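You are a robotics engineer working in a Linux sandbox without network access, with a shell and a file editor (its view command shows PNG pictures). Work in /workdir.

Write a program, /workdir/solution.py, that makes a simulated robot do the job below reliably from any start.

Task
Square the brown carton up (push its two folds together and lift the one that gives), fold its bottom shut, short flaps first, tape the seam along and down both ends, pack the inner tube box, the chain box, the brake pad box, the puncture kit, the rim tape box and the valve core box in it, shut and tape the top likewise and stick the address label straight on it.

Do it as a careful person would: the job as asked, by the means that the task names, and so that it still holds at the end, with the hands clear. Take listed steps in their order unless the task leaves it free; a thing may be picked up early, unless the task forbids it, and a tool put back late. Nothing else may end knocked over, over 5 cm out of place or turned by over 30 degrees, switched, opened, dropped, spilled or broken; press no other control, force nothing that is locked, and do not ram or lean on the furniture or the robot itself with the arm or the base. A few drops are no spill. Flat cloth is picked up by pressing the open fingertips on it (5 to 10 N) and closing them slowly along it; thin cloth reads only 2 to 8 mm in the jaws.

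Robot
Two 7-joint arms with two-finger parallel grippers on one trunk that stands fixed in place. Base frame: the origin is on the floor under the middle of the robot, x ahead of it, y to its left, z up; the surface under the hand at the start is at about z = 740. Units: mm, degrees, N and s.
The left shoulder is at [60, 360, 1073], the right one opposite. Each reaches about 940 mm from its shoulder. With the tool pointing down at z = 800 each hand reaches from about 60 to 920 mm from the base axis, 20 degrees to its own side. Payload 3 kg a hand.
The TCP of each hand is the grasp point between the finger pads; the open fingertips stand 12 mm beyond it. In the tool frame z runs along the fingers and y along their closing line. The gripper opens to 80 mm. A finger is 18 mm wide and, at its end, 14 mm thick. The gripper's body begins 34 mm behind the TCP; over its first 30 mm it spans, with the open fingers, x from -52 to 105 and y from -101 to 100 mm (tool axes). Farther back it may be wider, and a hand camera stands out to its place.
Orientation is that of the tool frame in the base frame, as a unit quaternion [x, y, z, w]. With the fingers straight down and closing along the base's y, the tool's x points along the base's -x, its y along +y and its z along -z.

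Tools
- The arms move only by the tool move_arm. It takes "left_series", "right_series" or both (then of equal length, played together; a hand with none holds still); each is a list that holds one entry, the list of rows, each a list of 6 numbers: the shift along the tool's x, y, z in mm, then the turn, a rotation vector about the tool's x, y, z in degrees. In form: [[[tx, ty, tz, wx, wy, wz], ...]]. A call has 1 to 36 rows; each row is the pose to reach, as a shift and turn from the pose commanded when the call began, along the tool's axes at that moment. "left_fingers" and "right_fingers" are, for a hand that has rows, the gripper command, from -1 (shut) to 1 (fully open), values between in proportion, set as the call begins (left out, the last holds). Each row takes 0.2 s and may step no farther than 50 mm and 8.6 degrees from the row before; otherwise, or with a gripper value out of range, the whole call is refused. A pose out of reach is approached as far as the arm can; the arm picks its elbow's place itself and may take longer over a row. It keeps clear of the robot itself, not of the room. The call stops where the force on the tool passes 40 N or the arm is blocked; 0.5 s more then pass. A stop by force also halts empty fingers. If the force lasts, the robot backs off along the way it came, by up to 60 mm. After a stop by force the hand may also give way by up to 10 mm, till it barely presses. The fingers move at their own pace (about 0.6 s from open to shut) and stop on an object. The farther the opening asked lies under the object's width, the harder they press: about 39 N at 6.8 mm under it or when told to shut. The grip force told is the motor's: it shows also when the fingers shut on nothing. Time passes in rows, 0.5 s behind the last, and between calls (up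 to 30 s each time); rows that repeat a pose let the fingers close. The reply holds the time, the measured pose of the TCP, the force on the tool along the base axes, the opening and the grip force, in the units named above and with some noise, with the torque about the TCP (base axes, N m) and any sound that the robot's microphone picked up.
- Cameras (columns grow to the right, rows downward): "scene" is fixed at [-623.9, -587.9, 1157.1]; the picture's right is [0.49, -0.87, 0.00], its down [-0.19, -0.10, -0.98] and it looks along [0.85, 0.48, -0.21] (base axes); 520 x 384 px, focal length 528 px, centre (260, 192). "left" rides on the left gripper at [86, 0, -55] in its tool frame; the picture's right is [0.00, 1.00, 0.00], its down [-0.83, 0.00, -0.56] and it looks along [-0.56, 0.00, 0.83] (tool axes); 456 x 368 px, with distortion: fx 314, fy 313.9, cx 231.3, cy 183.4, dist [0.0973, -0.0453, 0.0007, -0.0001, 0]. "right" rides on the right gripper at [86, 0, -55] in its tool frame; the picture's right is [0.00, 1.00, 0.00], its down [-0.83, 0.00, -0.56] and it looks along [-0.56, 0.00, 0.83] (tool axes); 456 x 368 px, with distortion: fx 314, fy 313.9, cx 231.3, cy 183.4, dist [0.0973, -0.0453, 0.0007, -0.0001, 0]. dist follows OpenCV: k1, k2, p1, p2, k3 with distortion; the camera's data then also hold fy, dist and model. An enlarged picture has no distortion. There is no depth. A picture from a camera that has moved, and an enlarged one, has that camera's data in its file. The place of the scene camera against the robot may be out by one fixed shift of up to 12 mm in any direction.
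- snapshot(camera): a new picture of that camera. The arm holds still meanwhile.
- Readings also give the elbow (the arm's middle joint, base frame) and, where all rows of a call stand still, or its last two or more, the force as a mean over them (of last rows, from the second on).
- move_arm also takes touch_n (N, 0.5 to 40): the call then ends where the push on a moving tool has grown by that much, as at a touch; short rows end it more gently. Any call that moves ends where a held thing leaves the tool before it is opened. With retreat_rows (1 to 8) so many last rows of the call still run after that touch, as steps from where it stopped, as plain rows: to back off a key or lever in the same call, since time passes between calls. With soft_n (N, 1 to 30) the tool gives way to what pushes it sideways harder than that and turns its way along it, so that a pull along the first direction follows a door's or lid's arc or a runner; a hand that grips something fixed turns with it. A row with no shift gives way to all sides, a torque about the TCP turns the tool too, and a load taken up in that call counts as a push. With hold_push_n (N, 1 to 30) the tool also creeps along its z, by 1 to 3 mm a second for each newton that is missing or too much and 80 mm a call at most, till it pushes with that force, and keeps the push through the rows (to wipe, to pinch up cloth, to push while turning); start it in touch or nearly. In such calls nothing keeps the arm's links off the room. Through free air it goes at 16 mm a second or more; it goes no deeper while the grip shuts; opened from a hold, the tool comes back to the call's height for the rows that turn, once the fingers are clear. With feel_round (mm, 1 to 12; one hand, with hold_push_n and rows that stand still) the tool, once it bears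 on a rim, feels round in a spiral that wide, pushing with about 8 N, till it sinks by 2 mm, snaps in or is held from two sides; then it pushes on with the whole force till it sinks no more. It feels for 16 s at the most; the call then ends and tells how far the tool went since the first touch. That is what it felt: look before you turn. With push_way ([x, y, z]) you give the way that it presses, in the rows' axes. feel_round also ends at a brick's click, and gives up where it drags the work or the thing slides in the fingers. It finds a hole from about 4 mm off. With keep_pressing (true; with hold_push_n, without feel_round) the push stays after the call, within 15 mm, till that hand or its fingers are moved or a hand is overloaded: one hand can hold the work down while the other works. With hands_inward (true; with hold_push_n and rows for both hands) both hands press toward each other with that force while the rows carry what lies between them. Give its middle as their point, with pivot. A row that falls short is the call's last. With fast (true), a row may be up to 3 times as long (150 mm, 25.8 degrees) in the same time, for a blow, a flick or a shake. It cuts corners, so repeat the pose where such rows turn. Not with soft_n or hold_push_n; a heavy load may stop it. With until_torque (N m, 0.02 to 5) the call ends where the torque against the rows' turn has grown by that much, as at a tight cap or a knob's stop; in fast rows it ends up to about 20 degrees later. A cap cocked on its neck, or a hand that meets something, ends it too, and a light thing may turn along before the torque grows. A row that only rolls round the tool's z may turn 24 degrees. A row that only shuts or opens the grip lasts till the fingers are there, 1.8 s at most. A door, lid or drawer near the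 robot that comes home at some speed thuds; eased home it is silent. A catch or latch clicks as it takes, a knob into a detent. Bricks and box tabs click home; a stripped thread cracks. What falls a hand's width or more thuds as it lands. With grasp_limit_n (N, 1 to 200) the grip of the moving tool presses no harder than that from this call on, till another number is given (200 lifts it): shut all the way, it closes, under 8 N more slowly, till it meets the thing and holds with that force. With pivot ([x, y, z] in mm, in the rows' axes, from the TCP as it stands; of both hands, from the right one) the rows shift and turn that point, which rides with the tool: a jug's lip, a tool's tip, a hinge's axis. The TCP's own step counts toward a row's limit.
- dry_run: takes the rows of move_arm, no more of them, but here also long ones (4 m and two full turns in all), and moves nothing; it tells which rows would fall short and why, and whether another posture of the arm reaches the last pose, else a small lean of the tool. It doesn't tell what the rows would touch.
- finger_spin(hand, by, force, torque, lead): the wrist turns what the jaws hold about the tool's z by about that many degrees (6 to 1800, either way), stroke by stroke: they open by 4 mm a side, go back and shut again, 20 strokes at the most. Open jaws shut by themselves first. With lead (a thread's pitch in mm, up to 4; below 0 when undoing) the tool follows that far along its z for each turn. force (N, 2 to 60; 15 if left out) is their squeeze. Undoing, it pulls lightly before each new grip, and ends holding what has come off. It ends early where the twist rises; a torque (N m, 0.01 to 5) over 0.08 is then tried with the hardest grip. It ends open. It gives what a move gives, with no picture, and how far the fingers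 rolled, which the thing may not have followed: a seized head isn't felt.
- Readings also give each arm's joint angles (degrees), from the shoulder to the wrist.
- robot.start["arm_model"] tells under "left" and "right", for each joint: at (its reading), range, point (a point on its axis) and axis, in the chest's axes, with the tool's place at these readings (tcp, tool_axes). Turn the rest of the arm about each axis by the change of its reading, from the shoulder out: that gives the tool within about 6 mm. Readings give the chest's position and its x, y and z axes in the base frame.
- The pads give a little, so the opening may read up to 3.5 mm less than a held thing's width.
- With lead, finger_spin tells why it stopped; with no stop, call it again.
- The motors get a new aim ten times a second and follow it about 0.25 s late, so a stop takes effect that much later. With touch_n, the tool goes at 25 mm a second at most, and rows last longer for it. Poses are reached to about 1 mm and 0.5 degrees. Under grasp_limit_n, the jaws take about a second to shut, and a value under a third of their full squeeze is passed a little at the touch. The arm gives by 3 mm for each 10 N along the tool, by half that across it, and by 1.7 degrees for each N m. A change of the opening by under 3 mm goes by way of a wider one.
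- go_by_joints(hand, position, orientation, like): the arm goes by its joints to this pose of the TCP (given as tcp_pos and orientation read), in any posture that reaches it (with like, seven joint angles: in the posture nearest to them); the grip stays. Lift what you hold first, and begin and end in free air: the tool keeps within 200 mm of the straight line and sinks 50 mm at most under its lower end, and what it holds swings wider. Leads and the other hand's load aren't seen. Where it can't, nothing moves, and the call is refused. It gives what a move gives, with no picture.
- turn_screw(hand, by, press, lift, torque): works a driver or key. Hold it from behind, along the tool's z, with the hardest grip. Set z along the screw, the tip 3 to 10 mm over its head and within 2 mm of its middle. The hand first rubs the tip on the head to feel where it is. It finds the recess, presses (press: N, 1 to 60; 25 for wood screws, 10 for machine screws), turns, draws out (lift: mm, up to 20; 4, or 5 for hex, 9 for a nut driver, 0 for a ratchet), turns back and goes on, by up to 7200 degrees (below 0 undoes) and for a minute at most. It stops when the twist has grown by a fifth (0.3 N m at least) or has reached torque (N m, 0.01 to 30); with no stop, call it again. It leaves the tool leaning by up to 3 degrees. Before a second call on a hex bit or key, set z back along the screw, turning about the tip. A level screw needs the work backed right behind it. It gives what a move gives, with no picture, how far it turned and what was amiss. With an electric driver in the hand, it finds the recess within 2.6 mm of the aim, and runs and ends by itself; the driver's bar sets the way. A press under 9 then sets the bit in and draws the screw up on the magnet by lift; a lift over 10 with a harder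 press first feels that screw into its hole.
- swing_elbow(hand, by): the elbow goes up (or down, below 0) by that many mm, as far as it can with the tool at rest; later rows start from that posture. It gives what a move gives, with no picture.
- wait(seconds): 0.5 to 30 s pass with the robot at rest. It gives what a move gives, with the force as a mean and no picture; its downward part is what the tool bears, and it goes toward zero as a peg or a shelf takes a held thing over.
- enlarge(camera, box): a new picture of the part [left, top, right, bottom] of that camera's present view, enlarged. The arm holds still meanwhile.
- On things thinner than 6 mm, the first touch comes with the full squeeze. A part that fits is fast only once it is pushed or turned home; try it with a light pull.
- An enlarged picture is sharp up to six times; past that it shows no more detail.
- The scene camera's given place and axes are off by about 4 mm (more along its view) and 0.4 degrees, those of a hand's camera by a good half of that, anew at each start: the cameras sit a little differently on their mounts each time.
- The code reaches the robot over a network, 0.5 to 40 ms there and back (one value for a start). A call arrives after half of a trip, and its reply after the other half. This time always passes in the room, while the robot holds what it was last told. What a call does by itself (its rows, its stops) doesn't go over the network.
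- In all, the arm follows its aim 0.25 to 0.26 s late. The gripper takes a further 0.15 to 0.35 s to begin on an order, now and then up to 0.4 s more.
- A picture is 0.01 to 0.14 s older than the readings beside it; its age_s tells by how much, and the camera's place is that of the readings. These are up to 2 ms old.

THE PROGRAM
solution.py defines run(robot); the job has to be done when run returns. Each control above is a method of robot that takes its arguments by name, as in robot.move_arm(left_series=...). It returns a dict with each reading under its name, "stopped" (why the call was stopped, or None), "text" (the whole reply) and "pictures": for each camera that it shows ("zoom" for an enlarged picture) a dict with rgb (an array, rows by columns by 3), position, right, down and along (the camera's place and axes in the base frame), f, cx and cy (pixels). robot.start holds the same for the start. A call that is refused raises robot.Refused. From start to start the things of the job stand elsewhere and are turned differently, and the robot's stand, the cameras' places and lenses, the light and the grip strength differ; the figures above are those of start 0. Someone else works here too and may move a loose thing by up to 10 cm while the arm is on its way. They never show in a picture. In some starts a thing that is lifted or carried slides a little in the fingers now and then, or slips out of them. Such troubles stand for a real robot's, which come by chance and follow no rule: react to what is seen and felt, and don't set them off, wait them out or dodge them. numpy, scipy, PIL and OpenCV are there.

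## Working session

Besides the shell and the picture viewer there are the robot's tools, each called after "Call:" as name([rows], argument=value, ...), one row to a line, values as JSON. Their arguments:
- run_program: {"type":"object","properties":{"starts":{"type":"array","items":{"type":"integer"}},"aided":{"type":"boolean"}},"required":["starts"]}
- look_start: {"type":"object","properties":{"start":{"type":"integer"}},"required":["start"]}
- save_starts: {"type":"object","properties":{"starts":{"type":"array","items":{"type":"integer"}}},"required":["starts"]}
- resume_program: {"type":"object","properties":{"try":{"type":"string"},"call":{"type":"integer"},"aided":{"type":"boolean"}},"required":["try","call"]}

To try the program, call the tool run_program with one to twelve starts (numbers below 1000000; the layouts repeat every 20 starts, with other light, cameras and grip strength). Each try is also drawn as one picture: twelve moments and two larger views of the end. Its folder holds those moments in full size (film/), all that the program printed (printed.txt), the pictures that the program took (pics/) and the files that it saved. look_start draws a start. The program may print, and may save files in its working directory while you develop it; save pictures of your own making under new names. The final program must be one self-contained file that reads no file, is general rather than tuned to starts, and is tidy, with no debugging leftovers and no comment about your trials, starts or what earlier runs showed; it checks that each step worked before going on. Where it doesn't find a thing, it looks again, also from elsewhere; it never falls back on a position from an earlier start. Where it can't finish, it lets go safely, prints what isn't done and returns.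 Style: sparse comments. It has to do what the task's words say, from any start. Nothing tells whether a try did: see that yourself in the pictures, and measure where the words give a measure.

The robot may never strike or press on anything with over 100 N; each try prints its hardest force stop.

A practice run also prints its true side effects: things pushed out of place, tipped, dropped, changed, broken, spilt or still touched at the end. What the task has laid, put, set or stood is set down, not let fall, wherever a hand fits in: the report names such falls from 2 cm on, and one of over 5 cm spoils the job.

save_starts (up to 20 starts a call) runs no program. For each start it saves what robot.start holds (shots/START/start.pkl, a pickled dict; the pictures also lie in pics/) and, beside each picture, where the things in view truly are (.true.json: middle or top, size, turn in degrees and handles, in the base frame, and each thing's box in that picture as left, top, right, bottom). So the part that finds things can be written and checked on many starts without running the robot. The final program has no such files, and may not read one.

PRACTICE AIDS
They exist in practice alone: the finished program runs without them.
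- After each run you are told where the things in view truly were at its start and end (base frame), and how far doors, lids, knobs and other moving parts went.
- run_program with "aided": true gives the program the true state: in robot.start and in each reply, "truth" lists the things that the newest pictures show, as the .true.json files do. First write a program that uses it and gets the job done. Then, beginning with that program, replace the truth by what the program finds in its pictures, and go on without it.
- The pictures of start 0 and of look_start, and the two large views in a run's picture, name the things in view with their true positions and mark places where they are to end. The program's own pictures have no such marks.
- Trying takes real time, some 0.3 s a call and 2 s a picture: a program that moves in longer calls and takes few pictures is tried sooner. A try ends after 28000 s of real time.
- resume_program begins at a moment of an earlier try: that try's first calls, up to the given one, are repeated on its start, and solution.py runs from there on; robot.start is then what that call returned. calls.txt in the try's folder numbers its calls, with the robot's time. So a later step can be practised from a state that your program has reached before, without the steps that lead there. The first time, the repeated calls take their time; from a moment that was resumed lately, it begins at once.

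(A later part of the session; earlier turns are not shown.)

```bash
cd /workdir; wc -l src/*.py; cat src/a_geom.py; cat src/b_arm.py
```

```text
  141 src/a_geom.py
  280 src/b_arm.py
  218 src/c_vision.py
  193 src/d_things.py
  169 src/e_poses.py
  660 src/f_job.py
   12 src/z_run.py
 1673 total
"""Squares, packs, tapes and labels a carton with two arms, guided by the hand cameras."""
import contextlib
import functools
import itertools

import cv2
import numpy as np
from scipy.spatial.transform import Rotation

TABLE = 740.0
HANDS = ('left', 'right')
X, Y, Z = np.eye(3)


class Failed(Exception):
    """A step did not work; the text says what went wrong."""


class Short(Failed):
    """An arm does not reach a pose."""


class Dropped(Failed):
    """A thing has slipped out of the fingers."""


# ---------------------------------------------------------------- geometry
# A pose is a pair (position, rotation matrix); angles are in degrees.

def vec(*v):
    return np.array(v, float)


def unit(v):
    return v / np.linalg.norm(v)


def sin(a):
    return np.sin(np.radians(a))


def cos(a):
    return np.cos(np.radians(a))


def wrap(a, period=360):
    return (a + period / 2) % period - period / 2


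def heading(a):
    return vec(cos(a), sin(a), 0)


def bearing(v):
    return np.degrees(np.arctan2(v[1], v[0]))


def skew(a):
    return np.array([[0, -a[2], a[1]], [a[2], 0, -a[0]], [-a[1], a[0], 0]])


def rot(axis, a):
    k = skew(axis)
    return np.eye(3) + sin(a) * k + (1 - cos(a)) * k @ k


def angle(R):
    return np.degrees(np.arccos(np.clip((np.trace(R) - 1) / 2, -1, 1)))


def frame(z, x):
    z = unit(z)
    x = unit(x - z * (x @ z))
    return np.column_stack([x, skew(z) @ x, z])


def lean(out, a):
    """Tool pointing down with its camera toward `out` and its wrist leaning that way by `a`."""
    return frame(-Z * cos(a) - out * sin(a), out * cos(a) - Z * sin(a))


def spot(x, y, yaw, z=TABLE):
    return vec(x, y, z), rot(Z, yaw)


def mul(a, b):
    return a[0] + a[1] @ b[0], a[1] @ b[1]


def inv(a):
    return -a[1].T @ a[0], a[1].T


def apply(pose, points):
    return pose[0] + np.asarray(points, float) @ pose[1].T


def shift(pose, d):
    return pose[0] + d, pose[1]


def up(pose, d):
    return shift(pose, d * Z)


def at_height(pose, z):
    return up(pose, z - pose[0][2])


def between(a, b, k):
    turn = Rotation.from_matrix(a[1].T @ b[1]).as_rotvec()
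    return a[0] + (b[0] - a[0]) * k, a[1] @ Rotation.from_rotvec(k * turn).as_matrix()


def eased(a, b, n=12):
    """Poses from a to b that start and end slowly."""
    return [between(a, b, (1 - cos(180 * (k + 1) / n)) / 2) for k in range(n)]


def touch(p, R, at=(0, 0, 12)):
    """The pose that puts the tool's point `at` on p."""
    return p - R @ vec(*at), R


def rest(R, y0, y1, p, n):
    """The pose in which the fingertips between tool y0 and y1 lie on the plane (p, n), over p."""
    tips = np.array([(x, y, 12) for x in (-9, 9) for y in (y0, y1)]) @ R.T
    mid = tips.mean(0)
    return p - mid + n * (mid @ n - (tips @ n).min()), R


def block(xs, ys, zs):
    return np.array(list(itertools.product(xs, ys, zs)), float)


def disc(x, y, r, zs):
    return np.array([(x + r * cos(a), y + r * sin(a), z) for a in range(0, 360, 15) for z in zs])


DOWN = lean(-X, 0)


# ---------------------------------------------------------------- arms and room

def solid(pose, xs, ys, zs, radius=0):
    """A box in the frame `pose`, widened in x and y by `radius` with round corners."""
    low, high = np.array([xs, ys, zs], float).T
    return mul(pose, ((low + high) / 2, np.eye(3))), (high - low) / 2, radius


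def clearance(points, solids):
    """The least distance from the points to the solids, negative inside, 60 at most."""
    least = 60.0
    for (centre, R), half, radius in solids:
        q = np.abs((points - centre) @ R) - half
        q = q[(q < least + radius).all(1)]
        if len(q):
            flat = np.hypot(*np.maximum(q[:, :2], 0).T) + np.minimum(q[:, :2].max(1), 0) - radius
            d = np.hypot(np.maximum(flat, 0), np.maximum(q[:, 2], 0)) + np.minimum(np.maximum(flat, q[:, 2]), 0)
            least = min(least, d.min())
    return least


def crowding(points, solids, want=15):
    return max(0.0, want - clearance(points, solids)) ** 2 * 45 / want ** 2


def wire(corners, step=11):
    """Points along all lines between the corners."""
    lines = [np.linspace(a, b, int(np.linalg.norm(a - b) / step) + 2) for a, b in itertools.combinations(corners, 2)]
    points = np.vstack(lines)
    return points[np.unique(np.round(points / step), axis=0, return_index=True)[1]]


WRIST = vec(0, 0, -207)
HAND_PARTS = (np.vstack([block((-22, 22), (-101, 101), (-34,)), block((-30, 30), (-101, 101), (-64, -98))]),
              block((-52, -30), (-22, 22), (-38, -78)),
              np.vstack([block((x,), (-15, 15), (z,)) for x, z in ((89, -51), (105, -64), (70, -58), (90, -85), (30, -73))]),
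              disc(0, 0, 50, (-105, -150, -200))[::2])
HAND_POINTS = np.vstack([*HAND_PARTS, *(wire(part, 14) for part in HAND_PARTS[:3])])


def hand_points(pose, gap):
    fingers = [(x, s * (gap / 2 + y), z) for s in (1, -1) for x in (-9, 0, 9)
               for y, z in ((0, 12), (14, 12), (15, 0), (19, -11), (24, -22))]
    return apply(pose, np.vstack([HAND_POINTS, fingers]))


def choose(options, troubles):
    """Of (cost, option) pairs, the total and option with the least cost plus the sum of troubles(option)."""
    best = np.inf, None
    for cost, option in sorted(options, key=lambda pair: pair[0]):
        if cost >= best[0]:
            break
        for more in troubles(option):
            cost += more
            if cost >= best[0]:
                break
        else:
            best = cost, option
    return best


class Arm:
    """The kinematics of one arm, for many poses at once."""

    def __init__(self, start, hand):
        model, chest = start['arm_model'][hand], vec(*start['chest position'])
        self.at = vec(*model['at'])
        self.low, self.high = np.array(model['range'], float).T
        self.points = np.array(model['point']) + chest
        self.axes = np.array([unit(vec(*a)) for a in model['axis']])
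        tool = np.array(model['tool_axes'], float)
        self.tool = vec(*model['tcp']) + chest, frame(tool[2], tool[0])
        self.shoulder, self.sense = self.points[0], np.sign(self.axes[0][2])

    def forward(self, q):
        R, t, points, axes = np.tile(np.eye(3), (len(q), 1, 1)), np.zeros((len(q), 3)), [], []
        for point, axis, a in zip(self.points, self.axes, (q - self.at).T):
            points.append(R @ point + t)
            axes.append(R @ axis)
            R = R @ rot(axis, a[:, None, None])
            t = points[-1] - R @ point
        return R @ self.tool[0] + t, R @ self.tool[1], np.stack(points, 1), np.stack(axes, 1)

    def cramped(self, pose):
        """How far the pose has to move ahead for the wrist to keep its distance from the shoulder."""
        x, y, z = apply(pose, WRIST) - self.shoulder
        return max(0, np.sqrt(max(0, 330 ** 2 - y ** 2 - z ** 2)) - x)

    def split(self, pose):
        """The pose as the arm's bearing, a tilt from the vertical and a twist within the last joint's range."""
        z = pose[1][:, 2]
        towards = bearing(apply(pose, WRIST) - self.shoulder)
        tilt = vec(z[1], -z[0], 0) / np.sinc(np.arccos(np.clip(-z[2], -1, 1)) / np.pi)
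        twist = bearing(Rotation.from_rotvec(-tilt).apply(-pose[1][:, 0]))
        middle = towards + 45 * self.sense
        return towards, tilt, middle + wrap(twist - middle)

    def descend(self, poses, seeds):
        """Joint angles for the poses near the seeds, and the strain: zero with room to spare, more near a limit."""
        q = np.clip(np.array(seeds, float), self.low + 1, self.high - 1)
        goal, turn = np.array([p for p, _ in poses]), np.array([R for _, R in poses])
        for k in range(26):
            p, R, points, axes = self.forward(q)
            error = np.hstack([(goal - p) / 300, Rotation.from_matrix(turn @ R.transpose(0, 2, 1)).as_rotvec()])
            J = np.concatenate([np.cross(axes, p[:, None] - points) / 300, axes], 2).transpose(0, 2, 1)
            back = J.transpose(0, 2, 1) @ np.linalg.inv(J @ J.transpose(0, 2, 1) + 1e-3 * np.eye(6))
            u = (2 * q - self.low - self.high) / (self.high - self.low)
            ease = (-0.2 * u ** 5 * (k < 20))[..., None]
            step = (back @ (error[..., None] - J @ ease) + ease)[..., 0]
            step *= 0.35 / np.maximum(np.abs(step).max(1, keepdims=True), 0.35)
            q = np.clip(q + np.degrees(step), self.low + 1, self.high - 1)
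        spare = np.column_stack([q - self.low, self.high - q, (q[:, 3] - 35) / 2, (q[:, 5] + 10) / 2]).min(1)
        return q, np.maximum(10 - spare, 0) ** 2 / 3 + 8 * np.maximum(300 * np.linalg.norm(error, axis=1) - 1, 0)

    def solve(self, poses):
        """Joint angles and strain for each pose, with the elbow up where that will do and else swung aside."""
        seeds = np.array([(self.sense * b, 0, 0, 120, 0, 60, self.sense * (b - t)) for b, _, t in map(self.split, poses)])
        q, strain = self.descend(poses, seeds)
        hard = np.flatnonzero(strain > 6)
        if len(hard):
            swing = vec(0, -55, 0, 35, 0, -20, 0) + self.sense * vec(90, 0, -100, 0, -60, 0, 10)
            other, more = self.descend([poses[i] for i in hard], seeds[hard] + swing)
            better = more + 6 < strain[hard]
            q[hard[better]], strain[hard[better]] = other[better], more[better] + 6
        return q, strain

    def strain(self, poses):
        return self.solve(poses)[1]


class Robot:
    """Moves the hands along poses in the base frame and takes pictures."""

    def __init__(self, robot):
        self.robot, self.reply = robot, robot.start
        self.arm = {h: Arm(robot.start, h) for h in HANDS}
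        self.aim = {h: self.pose(h) for h in HANDS}
        self.above = TABLE + 130
        self.stuck = set()

    def pose(self, hand):
        return vec(*self.reply[hand + '_tcp_pos']), Rotation.from_quat(self.reply[hand + '_orientation']).as_matrix()

    def force(self, hand):
        return vec(*self.reply[hand + '_ft_force'])

    def gap(self, hand):
        return self.reply[hand + '_finger_gap']

    def heard(self, sound):
        return any(sound in line for line in self.reply['text'].splitlines() if line.startswith('heard'))

    def series(self, hand, poses):
        local = [mul(inv(self.aim[hand]), pose) for pose in poses]
        return [[np.r_[p, Rotation.from_matrix(R).as_rotvec(degrees=True)].tolist() for p, R in local]]

    def settle(self, hand):
        """Takes the hand's aim from where it stands, allowing for how the arm gives under load."""
        (p, R), force = self.pose(hand), self.force(hand)
        self.aim[hand] = p - R @ (R.T @ force * (0.15, 0.15, 0.3)) * (np.linalg.norm(force) > 2), R

    def move(self, left=None, right=None, gaps=None, step=40, turn=7.5, hold=0, **options):
        """Moves the hands together through a pose or a list of poses.

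        gaps: the opening of both moving hands, or a dict by hand."""
        ways = {h: w if isinstance(w, list) else [w] for h, w in zip(HANDS, (left, right)) if w is not None}
        if not isinstance(gaps, dict):
            gaps = {} if gaps is None else dict.fromkeys(ways, gaps)
        ways = {h: [self.aim[h]] + ways.get(h, [self.aim[h]]) for h in {**ways, **gaps}}
        rows = {h: [] for h in ways}
        for i in range(max(map(len, ways.values())) - 1):
            legs = {h: (w[min(i, len(w) - 1)], w[min(i + 1, len(w) - 1)]) for h, w in ways.items()}
            n = int(max(max(np.linalg.norm(b[0] - a[0]) / step, angle(a[1].T @ b[1]) / turn)
                        for a, b in legs.values()) + 0.999) or int(i == 0)
            for h, (a, b) in legs.items():
                rows[h] += [between(a, b, (k + 1) / n) for k in range(n)]
        rows = {h: r + r[-1:] * hold for h, r in rows.items()}
        while any(rows.values()):
            n = min([k for h, r in rows.items() for k, (_, R) in enumerate(r) if angle(self.aim[h][1].T @ R) > 170] + [36])
            call = {h + '_fingers': float(np.clip(gap / 40 - 1, -1, 1)) for h, gap in gaps.items()}
            for h, r in rows.items():
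                call[h + '_series'] = self.series(h, r[:n])
                self.aim[h], rows[h] = r[:n][-1], r[n:]
            self.reply = self.robot.move_arm(**call, **options)
            short = [h for h in rows if np.linalg.norm(self.pose(h)[0] - self.aim[h][0]) > 14
                     or angle(self.pose(h)[1].T @ self.aim[h][1]) > 6]
            if self.reply['stopped'] or short:
                for h in HANDS if self.reply['stopped'] else short:
                    self.settle(h)
                if not self.reply['stopped']:
                    self.stuck.update(short)
                    raise Short(f'the {short[0]} hand fell short of a pose')
                if 'touch_n' in options and 'left the tool' not in self.reply['stopped']:
                    return
                self.check()

    def check(self):
        if self.reply['stopped']:
            raise (Dropped if 'left the tool' in self.reply['stopped'] else Failed)(self.reply['stopped'])

    def go(self, hand, pose, seed=None):
        """Goes to a pose by the joints, into the posture that the arm's model picks or the one nearest to a seed."""
        q = (self.arm[hand].solve([pose]) if seed is None else self.arm[hand].descend([pose], [seed]))[0][0]
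        try:
            self.reply = self.robot.go_by_joints(hand=hand, position=pose[0].tolist(), like=q.tolist(),
                                                 orientation=Rotation.from_matrix(pose[1]).as_quat().tolist())
        except self.robot.Refused as refusal:
            raise Short(str(refusal))
        self.settle(hand)
        self.stuck.discard(hand)
        self.check()

    def unwind(self, hand):
        """Undoes the twist that an upper arm gathers over many moves."""
        if abs(self.reply[hand + '_joint angles'][2]) > 20:
            with contextlib.suppress(Short):
                self.go(hand, self.aim[hand])

    def lifted(self, pose, more=0):
        return up(pose, max(0, self.above + more - hand_points(pose, 80)[:, 2].min()))

    def prepare(self, ways):
        """Changes the posture of an arm, in free air, that has fallen short or would fall short of its poses."""
        text = self.robot.dry_run(**{hand + '_series': self.series(hand, poses) for hand, poses in ways.items()})['text']
        for hand, poses in ways.items():
            if hand in self.stuck or f'{hand} hand would fall short' in text:
                q, strain = self.arm[hand].solve(poses)
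                with contextlib.suppress(Short):
                    self.move(**{hand: self.lifted(self.aim[hand], 30)})
                    self.go(hand, self.aim[hand], q[strain.argmax()])

    def routes(self, goals):
        """By hand, poses on the way to its goal that keep every part of it over the level `above`."""
        ways = {}
        for hand, goal in goals.items():
            ends = [np.r_[pose[0], tilt, twist] for pose in (self.aim[hand], goal) for _, tilt, twist in [self.arm[hand].split(pose)]]
            ways[hand] = [self.lifted((v[:3], Rotation.from_rotvec(v[3:6]).as_matrix() @ rot(Z, v[6]) @ DOWN))
                          for v in np.linspace(*ends, 4)]
        if len(ways) == 2 and max(angle(way[0][1].T @ way[-1][1]) for way in ways.values()) > 20:
            # The hands turn only while they are well apart.
            apart = [(apply(a, -70 * Z) - apply(b, -70 * Z)) * (1, 1, 0) for a, b in zip(*ways.values())]
            push = [unit(d) * max(0, 320 - np.linalg.norm(d)) / 2 for d in apart]
            ways = {hand: [way[0], *(shift(pose, side * d) for pose, d in zip(way, push)), way[-1]]
                    for (hand, way), side in zip(ways.items(), (1, -1))}
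        for k in range(1, len(ways[hand]) - 1):
            ahead = max(self.arm[hand].cramped(way[k]) for hand, way in ways.items())
            for way in ways.values():
                way[k] = shift(way[k], ahead * X)
        return ways

    def travel(self, left=None, right=None, gaps=None, then=None):
        """Moves the hands through free air: up, across and down.

        then: by hand, equally many poses that have to be reached afterwards."""
        goals = {hand: goal for hand, goal in zip(HANDS, (left, right)) if goal is not None}
        for hand in goals:
            self.settle(hand)
        if any(np.hypot(*(goal[0] - self.aim[hand][0])[:2]) > 25 or angle(self.aim[hand][1].T @ goal[1]) > 10
               for hand, goal in goals.items()):
            ways = self.routes(goals)
            try:
                self.move(**ways, gaps=gaps, step=48, turn=8.4)
            except Short:
                for hand, way in ways.items():
                    self.go(hand, up(way[-2], 60), self.arm[hand].solve(way[-1:])[0][0])
                self.move(**{hand: way[-1] for hand, way in ways.items()}, gaps=gaps)
            gaps = None
        if then:
            self.prepare({hand: [goals[hand], *poses] for hand, poses in then.items()})
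        if gaps is not None or any(np.linalg.norm(goal[0] - self.aim[hand][0]) > 0.5 for hand, goal in goals.items()):
            self.move(**goals, gaps=gaps)

    def look(self, hand):
        picture = self.robot.snapshot(camera=hand)['pictures'][hand]
        other = HANDS[hand == 'left']
        tool, gap = self.pose(other), self.gap(other)
        hidden = [apply(tool, part * 1.1) for part in (*HAND_PARTS, block((-12, 12), (-gap / 2 - 20, gap / 2 + 20), (-34, 14)))]
        return View(picture, self.pose(hand), self.gap(hand), hidden)
```

```bash
cd /workdir; cat src/e_poses.py; cat src/z_run.py
```

```text
# ---------------------------------------------------------------- hand poses in the carton's frame
# side is 1 for the left hand and -1 for the right one; press is how far the aim lies inside the card.

TUBE_STANDING = vec(0, 78.5, 126.5), rot(Z, -90) @ rot(Y, 90)
TUBE_GRIP, END_GRIP = 104, 100
GUN_GRIP = vec(-184, 33, 2), DOWN
GUN_WEIGHT, GUN_MIDDLE = 4.2 * Z, vec(68, 19, 0)
PARKED = {'left': (vec(430, 400, 1080), DOWN), 'right': (vec(430, -400, 1080), DOWN)}
LABEL_GRIP_SEED = -34, 8, 2, 161, 80, 56, -31
PACKING = {  # place of the box's underside, roll and pitch there, pitch and offset of the grasp
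    'puncture kit': ((-52, -32, 8), 18, 8, -4, 24),
    'rim tape box': ((-56, 36, 8), 22, 16, 18, -12),
    'valve core box': ((49, 39, 8), 20, 16, 18, -12),
    'brake pad box': ((50, -31, 8), 18, 8, 2, 25),
    'inner tube box': ((3, 0, 4), 0, 8, 8, 0),
    'chain box': ((3, 0, 46), 0, 4, 4, 0),
}


def on_fold(side, x, twist, opening, tip, hinge, press, dz=0):
    """On a fold of the flat carton, opened by `opening`, its lower long wall tipped by `tip` about y = hinge."""
    if side > 0:
        p = vec(x, hinge + 220 * cos(tip) + 3.5 * sin(min(opening, 90)) - press, 2.5 + 220 * sin(tip) + dz)
        return touch(p, lean(Y, np.clip(opening - tip - 48, 0, 70)), (-9, 0, 12))
    p = vec(x, hinge - 150 * cos(opening - tip) + press, 4.4 + 150 * sin(opening - tip) + dz)
    twist *= np.interp(opening, (25, 60), (1, 0))
    return touch(p, rot(X, 9 + tip) @ rot(Z, twist) @ DOWN, (-9 * np.clip(twist / 5, -1, 1), -40, 12))


def squaring(slide):
    """The arguments of on_fold while the carton is opened, pressed past square and let down; its hinge slides."""
    opening = [(a, np.interp(a, (35, 60, 80, 100, 130, 160), (0, 17, 28, 35, 42, 40)),
                -110 - slide * np.interp(a, (0, 40, 100, 130), (0, 0.23, 0.73, 0.91)),
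                np.interp(a, (8, 20, 60, 90), (7, 3.5, 2, 1))) for a in (4, 6, 8, 11, 14, 17, *range(20, 131, 5), 134)]
    return opening, [(a, tip, -110 - slide * (1.18 - a / 500), 1)
                     for a, tip in ((140, 34), (130, 28), (120, 21), (110, 14), (101, 8))]


def on_tube(side, press, rolls):
    return touch(vec(0, side * (113.5 - press), TUBE_GRIP), rot(Y, rolls[side < 0]) @ lean(side * Y, 48), (-9, 0, 12))


def on_end(side, press, height, tilt):
    edge = -9 if tilt < 90 else 9
    return touch(vec(side * (113.5 - press), 0, height - edge), lean(side * X, tilt), (edge, 0, 12))


def on_short(side, rim, a, off=0, away=0):
    """One finger on the outer face of a short flap that is folded inward by a."""
    hinge, out, along, face = flap_frame('short', side, rim, a)
    tilt = np.interp(a, (130, 170), (15, 5))
    R = frame(-Z * cos(tilt) - out * sin(tilt), Y)
    if a < 0:
        return touch(hinge + 72 * along + (1 + off) * face + away * out, R, (0, -side * 58, -10))
    p = hinge + np.interp(a, (0, 30, 110, 150), (50, 42, 42, 33)) * along + (1 + off) * face + away * out
    return rest(R, -side * 40, -side * 54, p, face)


def on_long(side, rim, a, off=0, away=0):
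    """Both fingers on the outer face of a long flap that is folded inward by a."""
    hinge, out, along, face = flap_frame('long', side, rim, a)
    if a < -28:
        return touch(hinge + 76 * along + (3.5 + off) * face + away * out, lean(out, 28), (-9, 0, -18))
    return rest(lean(out, 28), -30, 30, hinge + 45 * along + (3.5 + off) * face + away * out, face)


def in_flap(side, kind, a, off=0):
    """Both fingers on the inner face of a top flap that is bent outward by a."""
    hinge, out, along, face = flap_frame(kind, side, RIM_UPRIGHT, -a)
    return rest(lean(out, np.interp(a, (0, 40), (27, 15))), -27, 27, hinge + (HINGE[kind][3] - 20) * along - off * face, -face)


def on_shorts(dz):
    return rest(lean(Y, 8), -40, 40, vec(0, 48, RIM_UPRIGHT - 0.5 + dz), Z)


def on_seam(rim, dz):
    return touch(vec(-60, 0, rim + 3.5 + dz), lean(X, 0))


def beside_seam(rim, dz):
    return rest(lean(Y, 45), -30, 30, vec(20, 58, rim + 3.5 + dz), Z)


def taping(rim, x, z, tilt, grip=GUN_GRIP):
    """The hand that holds the gun's roller at x along the seam and z over the rim, its handle tilted ahead."""
    ahead, behind = X * sin(tilt) - Z * cos(tilt), X * cos(tilt) + Z * sin(tilt)
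    return mul((vec(x, 0, rim + z), np.column_stack([ahead, behind, np.cross(ahead, behind)])), grip)


def on_label(p, curl=52):
    """The fingers at the label's free end, coming from its right side, the end bent up by `curl`."""
    closing, along = vec(sin(curl), 0, cos(curl)), vec(-cos(curl), 0, sin(curl))
    return touch(vec(*p), frame(Y - along, Y + along))


def box_grasp(name, size):
    pitch, offset = PACKING[name][3:]
    offset = np.clip(offset, 12 - size[0] / 2, size[0] / 2 - 12)
    return touch(vec(0, offset, size[2] / 2 - 12), lean(Y, -pitch))


def box_release(name, size):
    """The hand that sets a box down in the carton, tilted so that the hand's body stays over the opening."""
    (x, y, z), roll, pitch = PACKING[name][:3]
    grasp = box_grasp(name, size)
    R = rot(Y, -roll * np.sign(x)) @ lean(Y, -pitch) @ grasp[1].T
    return mul((vec(x, y, z + np.abs(R[2]) @ (size[1], size[0], size[2]) / 2), R), grasp)


def flipping(start, end, k):
    """The carton's pose and the hands' tilt when the share k of the turn from bottom up to upright is done."""
    level = between(start, end, k)
    R = level[1] @ rot(X, 180 * k)
    return (level[0] + 190 * Z - R[:, 2] * END_GRIP, R), np.interp(k, (0, 0.35, 0.7, 1), (54, 90, 90, 116))


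def both(pose, *cases):
    """The poses of the left and of the right hand for each case."""
    return [[pose(side, *case) for case in cases] for side in (1, -1)]


def joined(*works):
    return [sum(poses, []) for poses in zip(*works)]


def carried(hands, *cartons):
    return [[mul(carton, pose) for carton in cartons for pose in poses] for poses in hands]


class Roller:
    """Guides the tape gun's roller over the carton by feel. Places and forces are (x, z), as in `taping`."""

    def __init__(self, bot, carton, rim, droop):
        self.bot, self.carton, self.rim = bot, carton, rim
        self.grip = GUN_GRIP[0], lean(-X, droop)
        self.at, self.tilt, self.push, self.normal, self.feeds = vec(0, 0), 0, vec(0, 0), 0, False

    def go(self, x, z, tilt, step=6, turn=7.5):
        bot, self.at, self.tilt = self.bot, vec(x, z), tilt
        bot.move(right=mul(self.carton, taping(self.rim, x, z, tilt, self.grip)), step=step, turn=turn, hold=1)
        self.feeds |= bot.heard('rip')
        axes = mul(bot.pose('right'), inv(self.grip))[1]
        ahead = (bot.force('right') + GUN_WEIGHT) @ axes[:, 0]
        # Across the handle, the torque tells the force better than the force reading does.
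        torque = 1000 * vec(*bot.reply['right_torque']) + np.cross(axes @ GUN_MIDDLE, GUN_WEIGHT)
        behind = (GUN_GRIP[0][1] * ahead - torque @ axes[:, 2]) / GUN_GRIP[0][0]
        self.push = (axes @ (ahead, behind, 0) @ self.carton[1])[::2]

    def advance(self, length, want, tilt=None, **pace):
        """One step along the surface, pressing more or less so that the push nears `want`."""
        out = vec(cos(self.normal), sin(self.normal))
        give = 0.3 + cos(self.normal - self.tilt) ** 2
        at = self.at + length * vec(-out[1], out[0]) + np.clip((self.push @ out - want) * give, -3, 6) * out
        self.go(*at, self.tilt if tilt is None else tilt, **pace)
        if self.bot.gap('right') > 27:
            raise Failed('the roller is caught')

    def follow(self, normals, length, want, until):
        """Rolls on over a surface whose normal lies between the two angles."""
        for _ in range(20):
            if until(*self.at):
                return
            turn = wrap(bearing(self.push) + 8 - self.normal) if np.linalg.norm(self.push) > 1.5 else 30
            self.normal = np.clip(self.normal + np.clip(turn, -40, 30), *normals)
            self.advance(length, want)
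        raise Failed('the roller does not follow the carton')


def run(robot):
    job = Job(robot)
    steps = job.steps()
    for done, (name, step) in enumerate(steps):
        try:
            job.attempt(name, step)
        except Failed as trouble:
            print(f'Stopped, because {trouble}. Not done:', '; '.join(name for name, _ in steps[done:]))
            return
    print('The carton is packed, taped and labelled.')
```

```bash
cd /workdir; sed -n 1,340p src/f_job.py
```

```text
# ---------------------------------------------------------------- the job

SURVEY = (((440, 330), (440, -300)), ((680, 330), (680, -300)), ((680, 20), None), ((440, 20), None))
SPLAYED, SHUT = -66, 64
FOOT = wire(block((-113.5, 113.5), (-78.5, 78.5), (10,)), 14)


def place_of(pose):
    return vec(*pose[0][:2], bearing(pose[1][:, 0]))


def box_solid(p):
    return solid(spot(*p[:3]), (-p[3] / 2, p[3] / 2), (-p[4] / 2, p[4] / 2), (0, p[5]))


def feeder_solid(label):
    return solid(spot(*label), (-57, 85), (-60, 60), (0, 75))


class Job:
    """What is known about the bench, and the steps. Each step looks before it acts and may be run again."""

    def __init__(self, robot):
        self.bot = Robot(robot)
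        self.flat = self.tube = self.carton = self.gun = self.label = self.leaflet = self.edge = None
        self.rim, self.flaps = RIM_BOTTOM_UP, vec(0, 0, 0, 0)
        self.goods, self.fallen = {}, set()
        self.gun_home = self.handle = None
        self.troubled = 0  # how often the present step has failed
        self.clamped, self.held = False, {}  # held: by hand, the pose and opening with which its load is put back

    # ---- looking

    def scan(self, offset=(0, 0)):
        views = []
        for targets in SURVEY:
            poses = {hand: camera_pose(vec(*np.add(xy, offset), TABLE), -X, 14 + (xy[0] - 440) / 22, 495)
                     for hand, xy in zip(HANDS, targets) if xy}
            self.bot.travel(**poses, gaps=80)
            views += [self.bot.look(hand) for hand in poses]
        return views

    def seek(self, what, finder, *sources):
        """What the finder makes of the first set of views in which it finds the thing."""
        for source in sources:
            found = finder(source())
            if found is not None:
                return found
        raise Failed(f'the {what} is not to be seen')

    def look_around(self, pose, height, turn=0, distance=430):
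        """Pictures from both hands, one on each side of something of that height."""
        poses = [camera_pose(up(pose, height / 2)[0], side * heading(90 + turn), 36, distance) for side in (1, -1)]
        self.bot.travel(*poses, gaps=80)
        for hand in HANDS:
            self.bot.unwind(hand)
        return [self.bot.look(hand) for hand in HANDS]

    def around(self, pose, height):
        return [functools.partial(self.look_around, pose, height, *case) for case in ((0, 430), (-25, 480), (20, 480))]

    def see_carton(self):
        p = self.seek('carton', lambda views: find_carton(views, self.rim, place_of(self.carton), self.flaps),
                      *self.around(self.carton, self.rim + 40))
        self.carton, self.shear, self.flaps = spot(*p[:3]), p[3], p[4:]

    def is_free(self, p, name):
        """Whether a box could stand at p, given the other things on the bench."""
        return (p[0] > self.edge - 20 and np.linalg.norm(p[:2] - self.flat[0][:2]) < 620
                and clearance(vec(*p[:2], TABLE + 10)[None], self.solids(name, carton=True)) > 4)

    def close_in(self, what, hand, place, finder, grasp, height, gap):
        """Hovers over a loose thing until it is seen twice in one place, and returns that."""
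        def hover(dz, opening):
            pose = grasp(place)
            over = up(pose, dz)
            while clearance(hand_points(over, opening), self.solids(what, carton=True)) < 0:
                over = up(over, 40)
            self.bot.travel(**{hand: over}, gaps=opening, then={hand: [pose]})
            return [self.bot.look(hand)]
        for looks in range(6):
            before, place = place, self.seek(what, lambda views: finder(views, place),
                                             lambda: hover(height, gap), lambda: hover(300, 80), self.scan)
            if looks and np.linalg.norm(place[:2] - before[:2]) < 6:
                return place
        raise Failed(f'the {what} is not seen twice in one place')

    def survey(self):
        scans = [functools.cache(functools.partial(self.scan, offset)) for offset in ((0, 0), (-70, 90), (60, -70))]
        self.edge = find_edge(scans[0]())
        self.flat = spot(*self.seek('flat carton', find_flat, *scans))
        self.gun = self.seek('tape gun', find_gun, *scans)
        self.label = self.seek('address label', find_label, *scans)
        self.leaflet = find_leaflet(scans[0](), self.flat[0][:2] + (290, -40))
        self.goods = {}
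        for name in sorted(GOODS, key=lambda name: (GOODS[name][1] is None, -GOODS[name][0][0])):
            self.goods[name] = self.seek(name, lambda views: find_box(views, name, lambda p: self.is_free(p, name)), *scans)

    # ---- planning

    def solids(self, but=None, carton=False):
        """The things that stand on the bench."""
        gun = spot(*self.gun, GUN_Z)
        found = [box_solid(p) for name, p in self.goods.items() if name != but]
        found.append(feeder_solid(self.label))
        if but != 'tape gun':
            found += [solid(gun, (-295, -163), (19, 41), (-30, 13)), solid(gun, (-70, 14), (-14, 22), (-30, 28)),
                      solid(gun, (-175, -60), (15, 75), (-30, -26)), solid(gun, (-105, -105), (57, 57), (-30, 28), 52.5)]
        if self.leaflet is not None:
            found.append(solid(mul(spot(*self.leaflet), (0 * Z, rot(Y, 36))), (0, 200), (-230, 230), (0, 330)))
        if carton and self.carton is None:
            found.append(solid(self.flat, (-127, 127), (-260, 110), (0, 20)))
        elif carton:
            found.append(solid(self.carton, (-114, 114), (-79, 79), (0, self.rim)))
            for (kind, side), a in zip(FLAPS, self.flaps):
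                hinge, out, along, face = flap_frame(kind, side, self.rim, a)
                half = 108 if kind == 'long' else 73
                flap = mul(self.carton, (hinge, np.column_stack([np.cross(along, face), along, face])))
                found.append(solid(flap, (-half, half), (0, 76), (0, 4)))
        return found

    def plan(self, now, yaws, work, more=lambda place: 0):
        """A free place for the standing carton, near `now`, at which the hands can reach the poses of `work`."""
        solids = self.solids()
        places = [spot(x, y, yaw) for x in np.arange(max(self.edge + 60, 380), 640, 24) for y in range(-120, 201, 24) for yaw in yaws]
        places = [(0.01 * np.linalg.norm(place[0] - now[0]) + crowding(apply(place, FOOT), solids, 20)
                   + max(0, self.edge + 5 - apply(place, FOOT)[:, 0].min()) / 6 + more(place), place) for place in places]
        places = sorted(places, key=lambda pair: pair[0])[:300]
        strain = sum(self.bot.arm[hand].strain([mul(place, pose) for _, place in places for pose in poses])
                     .reshape(len(places), -1).max(1) for hand, poses in zip(HANDS, work))
        points = np.vstack([hand_points(pose, 80) for poses in work for pose in poses])
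        options = [(cost + extra, place) for (cost, place), extra in zip(places, strain)]
        return choose(options, lambda place: [crowding(apply(place, points), solids)])[1]

    def station(self):
        """The place at which the long flaps are folded and the seam is taped."""
        rim = self.rim
        work = joined(both(on_end, (-20, rim - 27, 15)), both(on_long, (rim, min(self.flaps[2:]), 0, 30), (rim, 90)),
                      [[on_seam(rim, 0), beside_seam(rim, 0)],
                       [taping(rim, *case) for case in ((150, 63, 0), (140, -52, 0), (-127, -60, 56), (-160, 83, 20))]])
        hand = hand_points(self.gun_grasp(self.gun), 55)
        gun = apply(mul(taping(rim, 145, -52, 0), inv(GUN_GRIP)), np.vstack([disc(0, 0, 15, (-28, 28)), disc(-105, 57, 53, (-28, 28))]))
        solids = self.solids()

        def more(place):
            return (crowding(hand, [solid(place, (-114, 114), (-79, 79), (0, rim + 60))], 20) + crowding(apply(place, gun), solids)
                    + abs(bearing(place[1][:, 0]) - 36) / 8)
        return self.plan(self.carton, range(18, 55, 6), work, more)

    # ---- taking and leaving things

    def clamp(self, carton, grip, later, hands=HANDS, gap=80, want=11):
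        """Takes the carton between both hands with grip(side, press), and returns their poses in its frame."""
        def at(press):
            return dict(zip(hands, carried(both(grip, (press,)), carton)))
        self.bot.travel(**{hand: poses[0] for hand, poses in at(-18).items()}, gaps=gap,
                        then=dict(zip(hands, carried(both(grip, (2,)), carton, *later))))
        across, press = unit(grip(1, 0)[0] - grip(-1, 0)[0]) @ carton[1].T, 2
        while press < 16:
            self.bot.move(**at(press), step=8, hold=2)
            force = (self.bot.force(hands[0]) - self.bot.force(hands[1])) @ across / 2
            if force > want:
                self.clamped = True
                return both(grip, (press,))
            press += (want + 2.5 - force) / 3.2
        raise Failed('the hands do not get hold of the carton')

    def set_down(self, place, held, clear, hands=HANDS):
        self.bot.move(**dict(zip(hands, carried(held, up(place, 7)))), step=20)
        self.bot.move(**dict(zip(hands, carried(held, place))), step=3, hold=1)
        self.clamped = False
        self.bot.move(**dict(zip(hands, carried(clear, place))), step=7)

    def carry(self, goal):
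        def grip(side, press):
            return on_end(side, press, self.rim - 27, 15)
        way = [between(self.carton, goal, k) for k in np.linspace(0, 1, 8)]
        lift = 7 if clearance(np.vstack([apply(place, FOOT) for place in way]), self.solids()) > 8 else 68
        held = self.clamp(self.carton, grip, [up(way[4], lift), goal])
        self.bot.move(*carried(held, *(up(place, lift) for place in way)), step=20)
        self.carton = goal
        self.set_down(goal, held, both(grip, (-20,)))

    def sweep(self, pose, cases, **options):
        self.bot.move(*carried(both(pose, *cases), self.carton), **options)

    def start_at(self, pose, first, last, gap):
        begins, ends = zip(*carried(both(pose, first, last), self.carton))
        self.bot.travel(*begins, gaps=gap, then={hand: [end] for hand, end in zip(HANDS, ends)})

    def pick(self, what, hand, grasp, width, opening):
        bot = self.bot
        bot.travel(**{hand: up(grasp, 45)}, gaps=opening)
        bot.move(**{hand: grasp}, step=8, touch_n=9)
        if bot.pose(hand)[0][2] > grasp[0][2] + 6:
            raise Failed(f'the fingers do not get round the {what}')
        bot.move(gaps={hand: 0}, hold=5)
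        if abs(bot.gap(hand) - width) > 4.5:
            bot.move(gaps={hand: opening}, hold=3)
            raise Failed(f'the {what} is not in the hand')
        self.held[hand] = grasp, opening

    def put(self, hand, pose, opening, leeway=np.inf, touch_n=3.5):
        """Lowers what the hand holds until it touches, and leaves it there."""
        bot = self.bot
        bot.travel(**{hand: up(pose, 28)}, then={hand: [pose]})
        bot.move(**{hand: up(pose, -10)}, step=4, touch_n=touch_n)
        if bot.pose(hand)[0][2] - pose[0][2] > leeway:
            raise Failed('something is in the way')
        bot.move(gaps={hand: opening}, hold=3)
        del self.held[hand]
        bot.move(**{hand: up(bot.aim[hand], 110)}, step=30)

    def let_go(self):
        """Sets down what the hands hold and draws them back from the work."""
        bot = self.bot
        for hand in HANDS:
            bot.settle(hand)
        if self.clamped:
            self.clamped = False
            bot.move(*(up(bot.aim[hand], -200) for hand in HANDS), step=5, touch_n=6)
            apart = 22 * unit(bot.aim['left'][0] - bot.aim['right'][0])
            bot.move(shift(bot.aim['left'], apart), shift(bot.aim['right'], -apart), step=8)
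        back = [shift(pose, -20 * pose[1][:, 2] * (hand not in self.held)) for hand, pose in bot.aim.items()]
        levels = bot.above + 40, bot.above + (200 if 'right' in self.held else 40)
        for hand, pose, z in zip(HANDS[::-1], back[::-1], levels[::-1]):
            with contextlib.suppress(Short):
                bot.move(**{hand: [pose, at_height(pose, max(pose[0][2], z))]}, step=20)
        if 'left' in self.held:
            self.put('left', *self.held['left'])
        if 'right' in self.held:
            self.put_gun_back()

    # ---- the steps

    def hands_at(self, carton):
        """The hands that take the +y and the -y side of the flat or lying carton."""
        return HANDS if carton[1][1, 1] > -0.4 else HANDS[::-1]

    def plan_clamp(self, tube):
        """The cost and the rolls of the two hands for taking the lying carton by its ends."""
        solids, plans = self.solids(), []
        for hand, side in zip(self.hands_at(tube), (1, -1)):
            def troubles(roll):
                pose = mul(tube, on_tube(side, -18, (roll, roll)))
                yield crowding(hand_points(pose, 72), solids)
                yield self.bot.arm[hand].strain([pose])[0]
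            plans.append(choose([(abs(roll + 35) / 6, roll) for roll in (-35, -25, -15, -45)], troubles))
        costs, rolls = zip(*plans)
        return sum(costs), rolls

    def square(self):
        """Pushes the two folds together, lifts the one that gives, and presses past square so that it stays."""
        if self.tube is not None:
            p = find_tube(self.look_around(self.tube, 157), place_of(self.tube))
            if p is not None and abs(p[3]) < 35:
                self.tube, self.shear = spot(*p[:3]), p[3]
                return
            self.tube = None
        p = self.seek('flat carton', lambda views: find_flat(views, self.flat[0][:2]),
                      *self.around(mul(self.flat, (-75 * Y, np.eye(3))), 0), self.scan)
        self.flat = flat = spot(*p)
        bot, hands, solids = self.bot, self.hands_at(flat), self.solids()

        def crowded(touches):
            return [crowding(hand_points(mul(flat, on_fold(side, *touches, 2, 0, -110, -6)), gap), solids, 10) * weight
                    for side, gap, weight in ((1, 40, 0.1), (-1, 80, 0.4))]
        touches = choose([(abs(x + 10) / 30 + abs(twist) / 15, (x, twist))
                          for x in range(-42, 43, 12) for twist in range(-60, 61, 20)], crowded)[1]

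        def cramped(slide):
            yield crowding(hand_points(mul(flat, on_fold(1, *touches, 92, 5, -110 - slide, -10)), 40), solids)
            yield self.plan_clamp(mul(flat, (-slide * Y, np.eye(3))))[0]
        slide = choose([(abs(slide - 90) / 30, slide) for slide in (70, 90, 110, 130, 150)], cramped)[1]
        opening, lowering = squaring(slide)

        def folds(*cases):
            return dict(zip(hands, carried(both(on_fold, *((*touches, *case) for case in cases)), flat)))
        # Coming from over the carton, the fingers can't land on something that lies beside a fold.
        bot.travel(**{hand: poses[0] for hand, poses in folds((2, 0, -110, 12, 60)).items()},
                   gaps=dict(zip(hands, (40, 80))), then=folds(*opening[::7]))
        seen, share = fit([(v, v.card, flat_model) for v in map(bot.look, HANDS)], p, (15, 15, 10))
        if share < 0.3 or np.linalg.norm(seen[:2] - p[:2]) > 12:
            raise Failed('the flat carton has been moved')
        bot.move(**folds((2, 0, -110, 12, 14), (2, 0, -110, -7, 14), (2, 0, -110, -7, 8)), step=12)
        bot.move(**folds((2, 0, -110, -7)), step=4, hold=1)
        bot.move(**folds((2, 0, -110, 7)), step=2, hold=2)
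        if min(side * bot.force(hand) @ flat[1][:, 1] for hand, side in zip(hands, (1, -1))) < 4:
            raise Failed('the fingers do not bear on the two folds')
        self.tube, bot.above = mul(flat, (-slide * Y, np.eye(3))), TABLE + 190
        bot.move(**folds(*opening), step=10, hold=2)
        bot.move(**folds(*lowering), step=10, hold=2)
        plus, minus = folds((92, 5, -110 - slide, -10), (92, 5, -110 - slide, -12, 8), (92, 5, -110 - slide, -70, 50)).values()
        bot.move(**dict(zip(hands, (plus[0], minus[1]))), step=4)
        bot.move(**dict(zip(hands, (up(plus[0], 100), minus[2]))))
        self.see_tube()
        if abs(self.shear) > 35:
            raise Failed('the carton does not stay open')

    def see_tube(self):
        p = self.seek('squared carton', lambda views: find_tube(views, place_of(self.tube)), *self.around(self.tube, 157))
        self.tube, self.shear = spot(*p[:3]), p[3]

    def tube_at(self, height, aside=0):
        return mul(self.tube, ((height * sin(self.shear) + aside) * Y, np.eye(3)))

    def make_room(self):
        """Pushes the lying carton aside where a hand could not get at its end."""
        foot = wire(block((-125, 125), (-114, 114), (10,)), 20)

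        def troubles(aside):
            yield crowding(apply(self.tube_at(0, aside), foot), self.solids(), 5)
            yield self.plan_clamp(self.tube_at(TUBE_GRIP, aside))[0]
        aside = choose([(8 * (aside != 0) + abs(aside) / 15, aside) for aside in range(-80, 81, 20)], troubles)[1]
        if aside:
            side = -np.sign(aside)
            hand = self.hands_at(self.tube)[int(side < 0)]
            push = [mul(self.tube_at(130), touch(vec(0, side * (113.5 - press), 130), lean(side * Y, 22), (-9, 0, 12)))
                    for press in (-25, abs(aside), abs(aside) - 25)]
            self.bot.travel(**{hand: push[0]}, gaps=72, then={hand: push})
            self.bot.move(**{hand: push}, step=8)
            self.tube = self.tube_at(0, aside)
            self.see_tube()

    def stand_up(self):
        """Stands the tube on its top flaps."""
        if self.carton is not None:
            return
        self.make_room()
        tube = self.tube_at(TUBE_GRIP)
        hands, rolls = self.hands_at(tube), self.plan_clamp(tube)[1]
        order = 1 if hands == HANDS else -1
        standing = mul((0 * Z, rot(Z, 90 - 90 * order)), TUBE_STANDING)
        work = joined(carried(both(on_tube, (-15, rolls)), standing)[::order], both(on_short, (self.rim, 0), (self.rim, 170)),
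                      both(on_end, (-20, self.rim - 27, 15)))
        goal = self.plan(tube, range(72, 97, 8), work)
        grip = TUBE_GRIP * Z, np.eye(3)
        ends = mul(tube, grip), mul(mul(goal, standing), grip)
```

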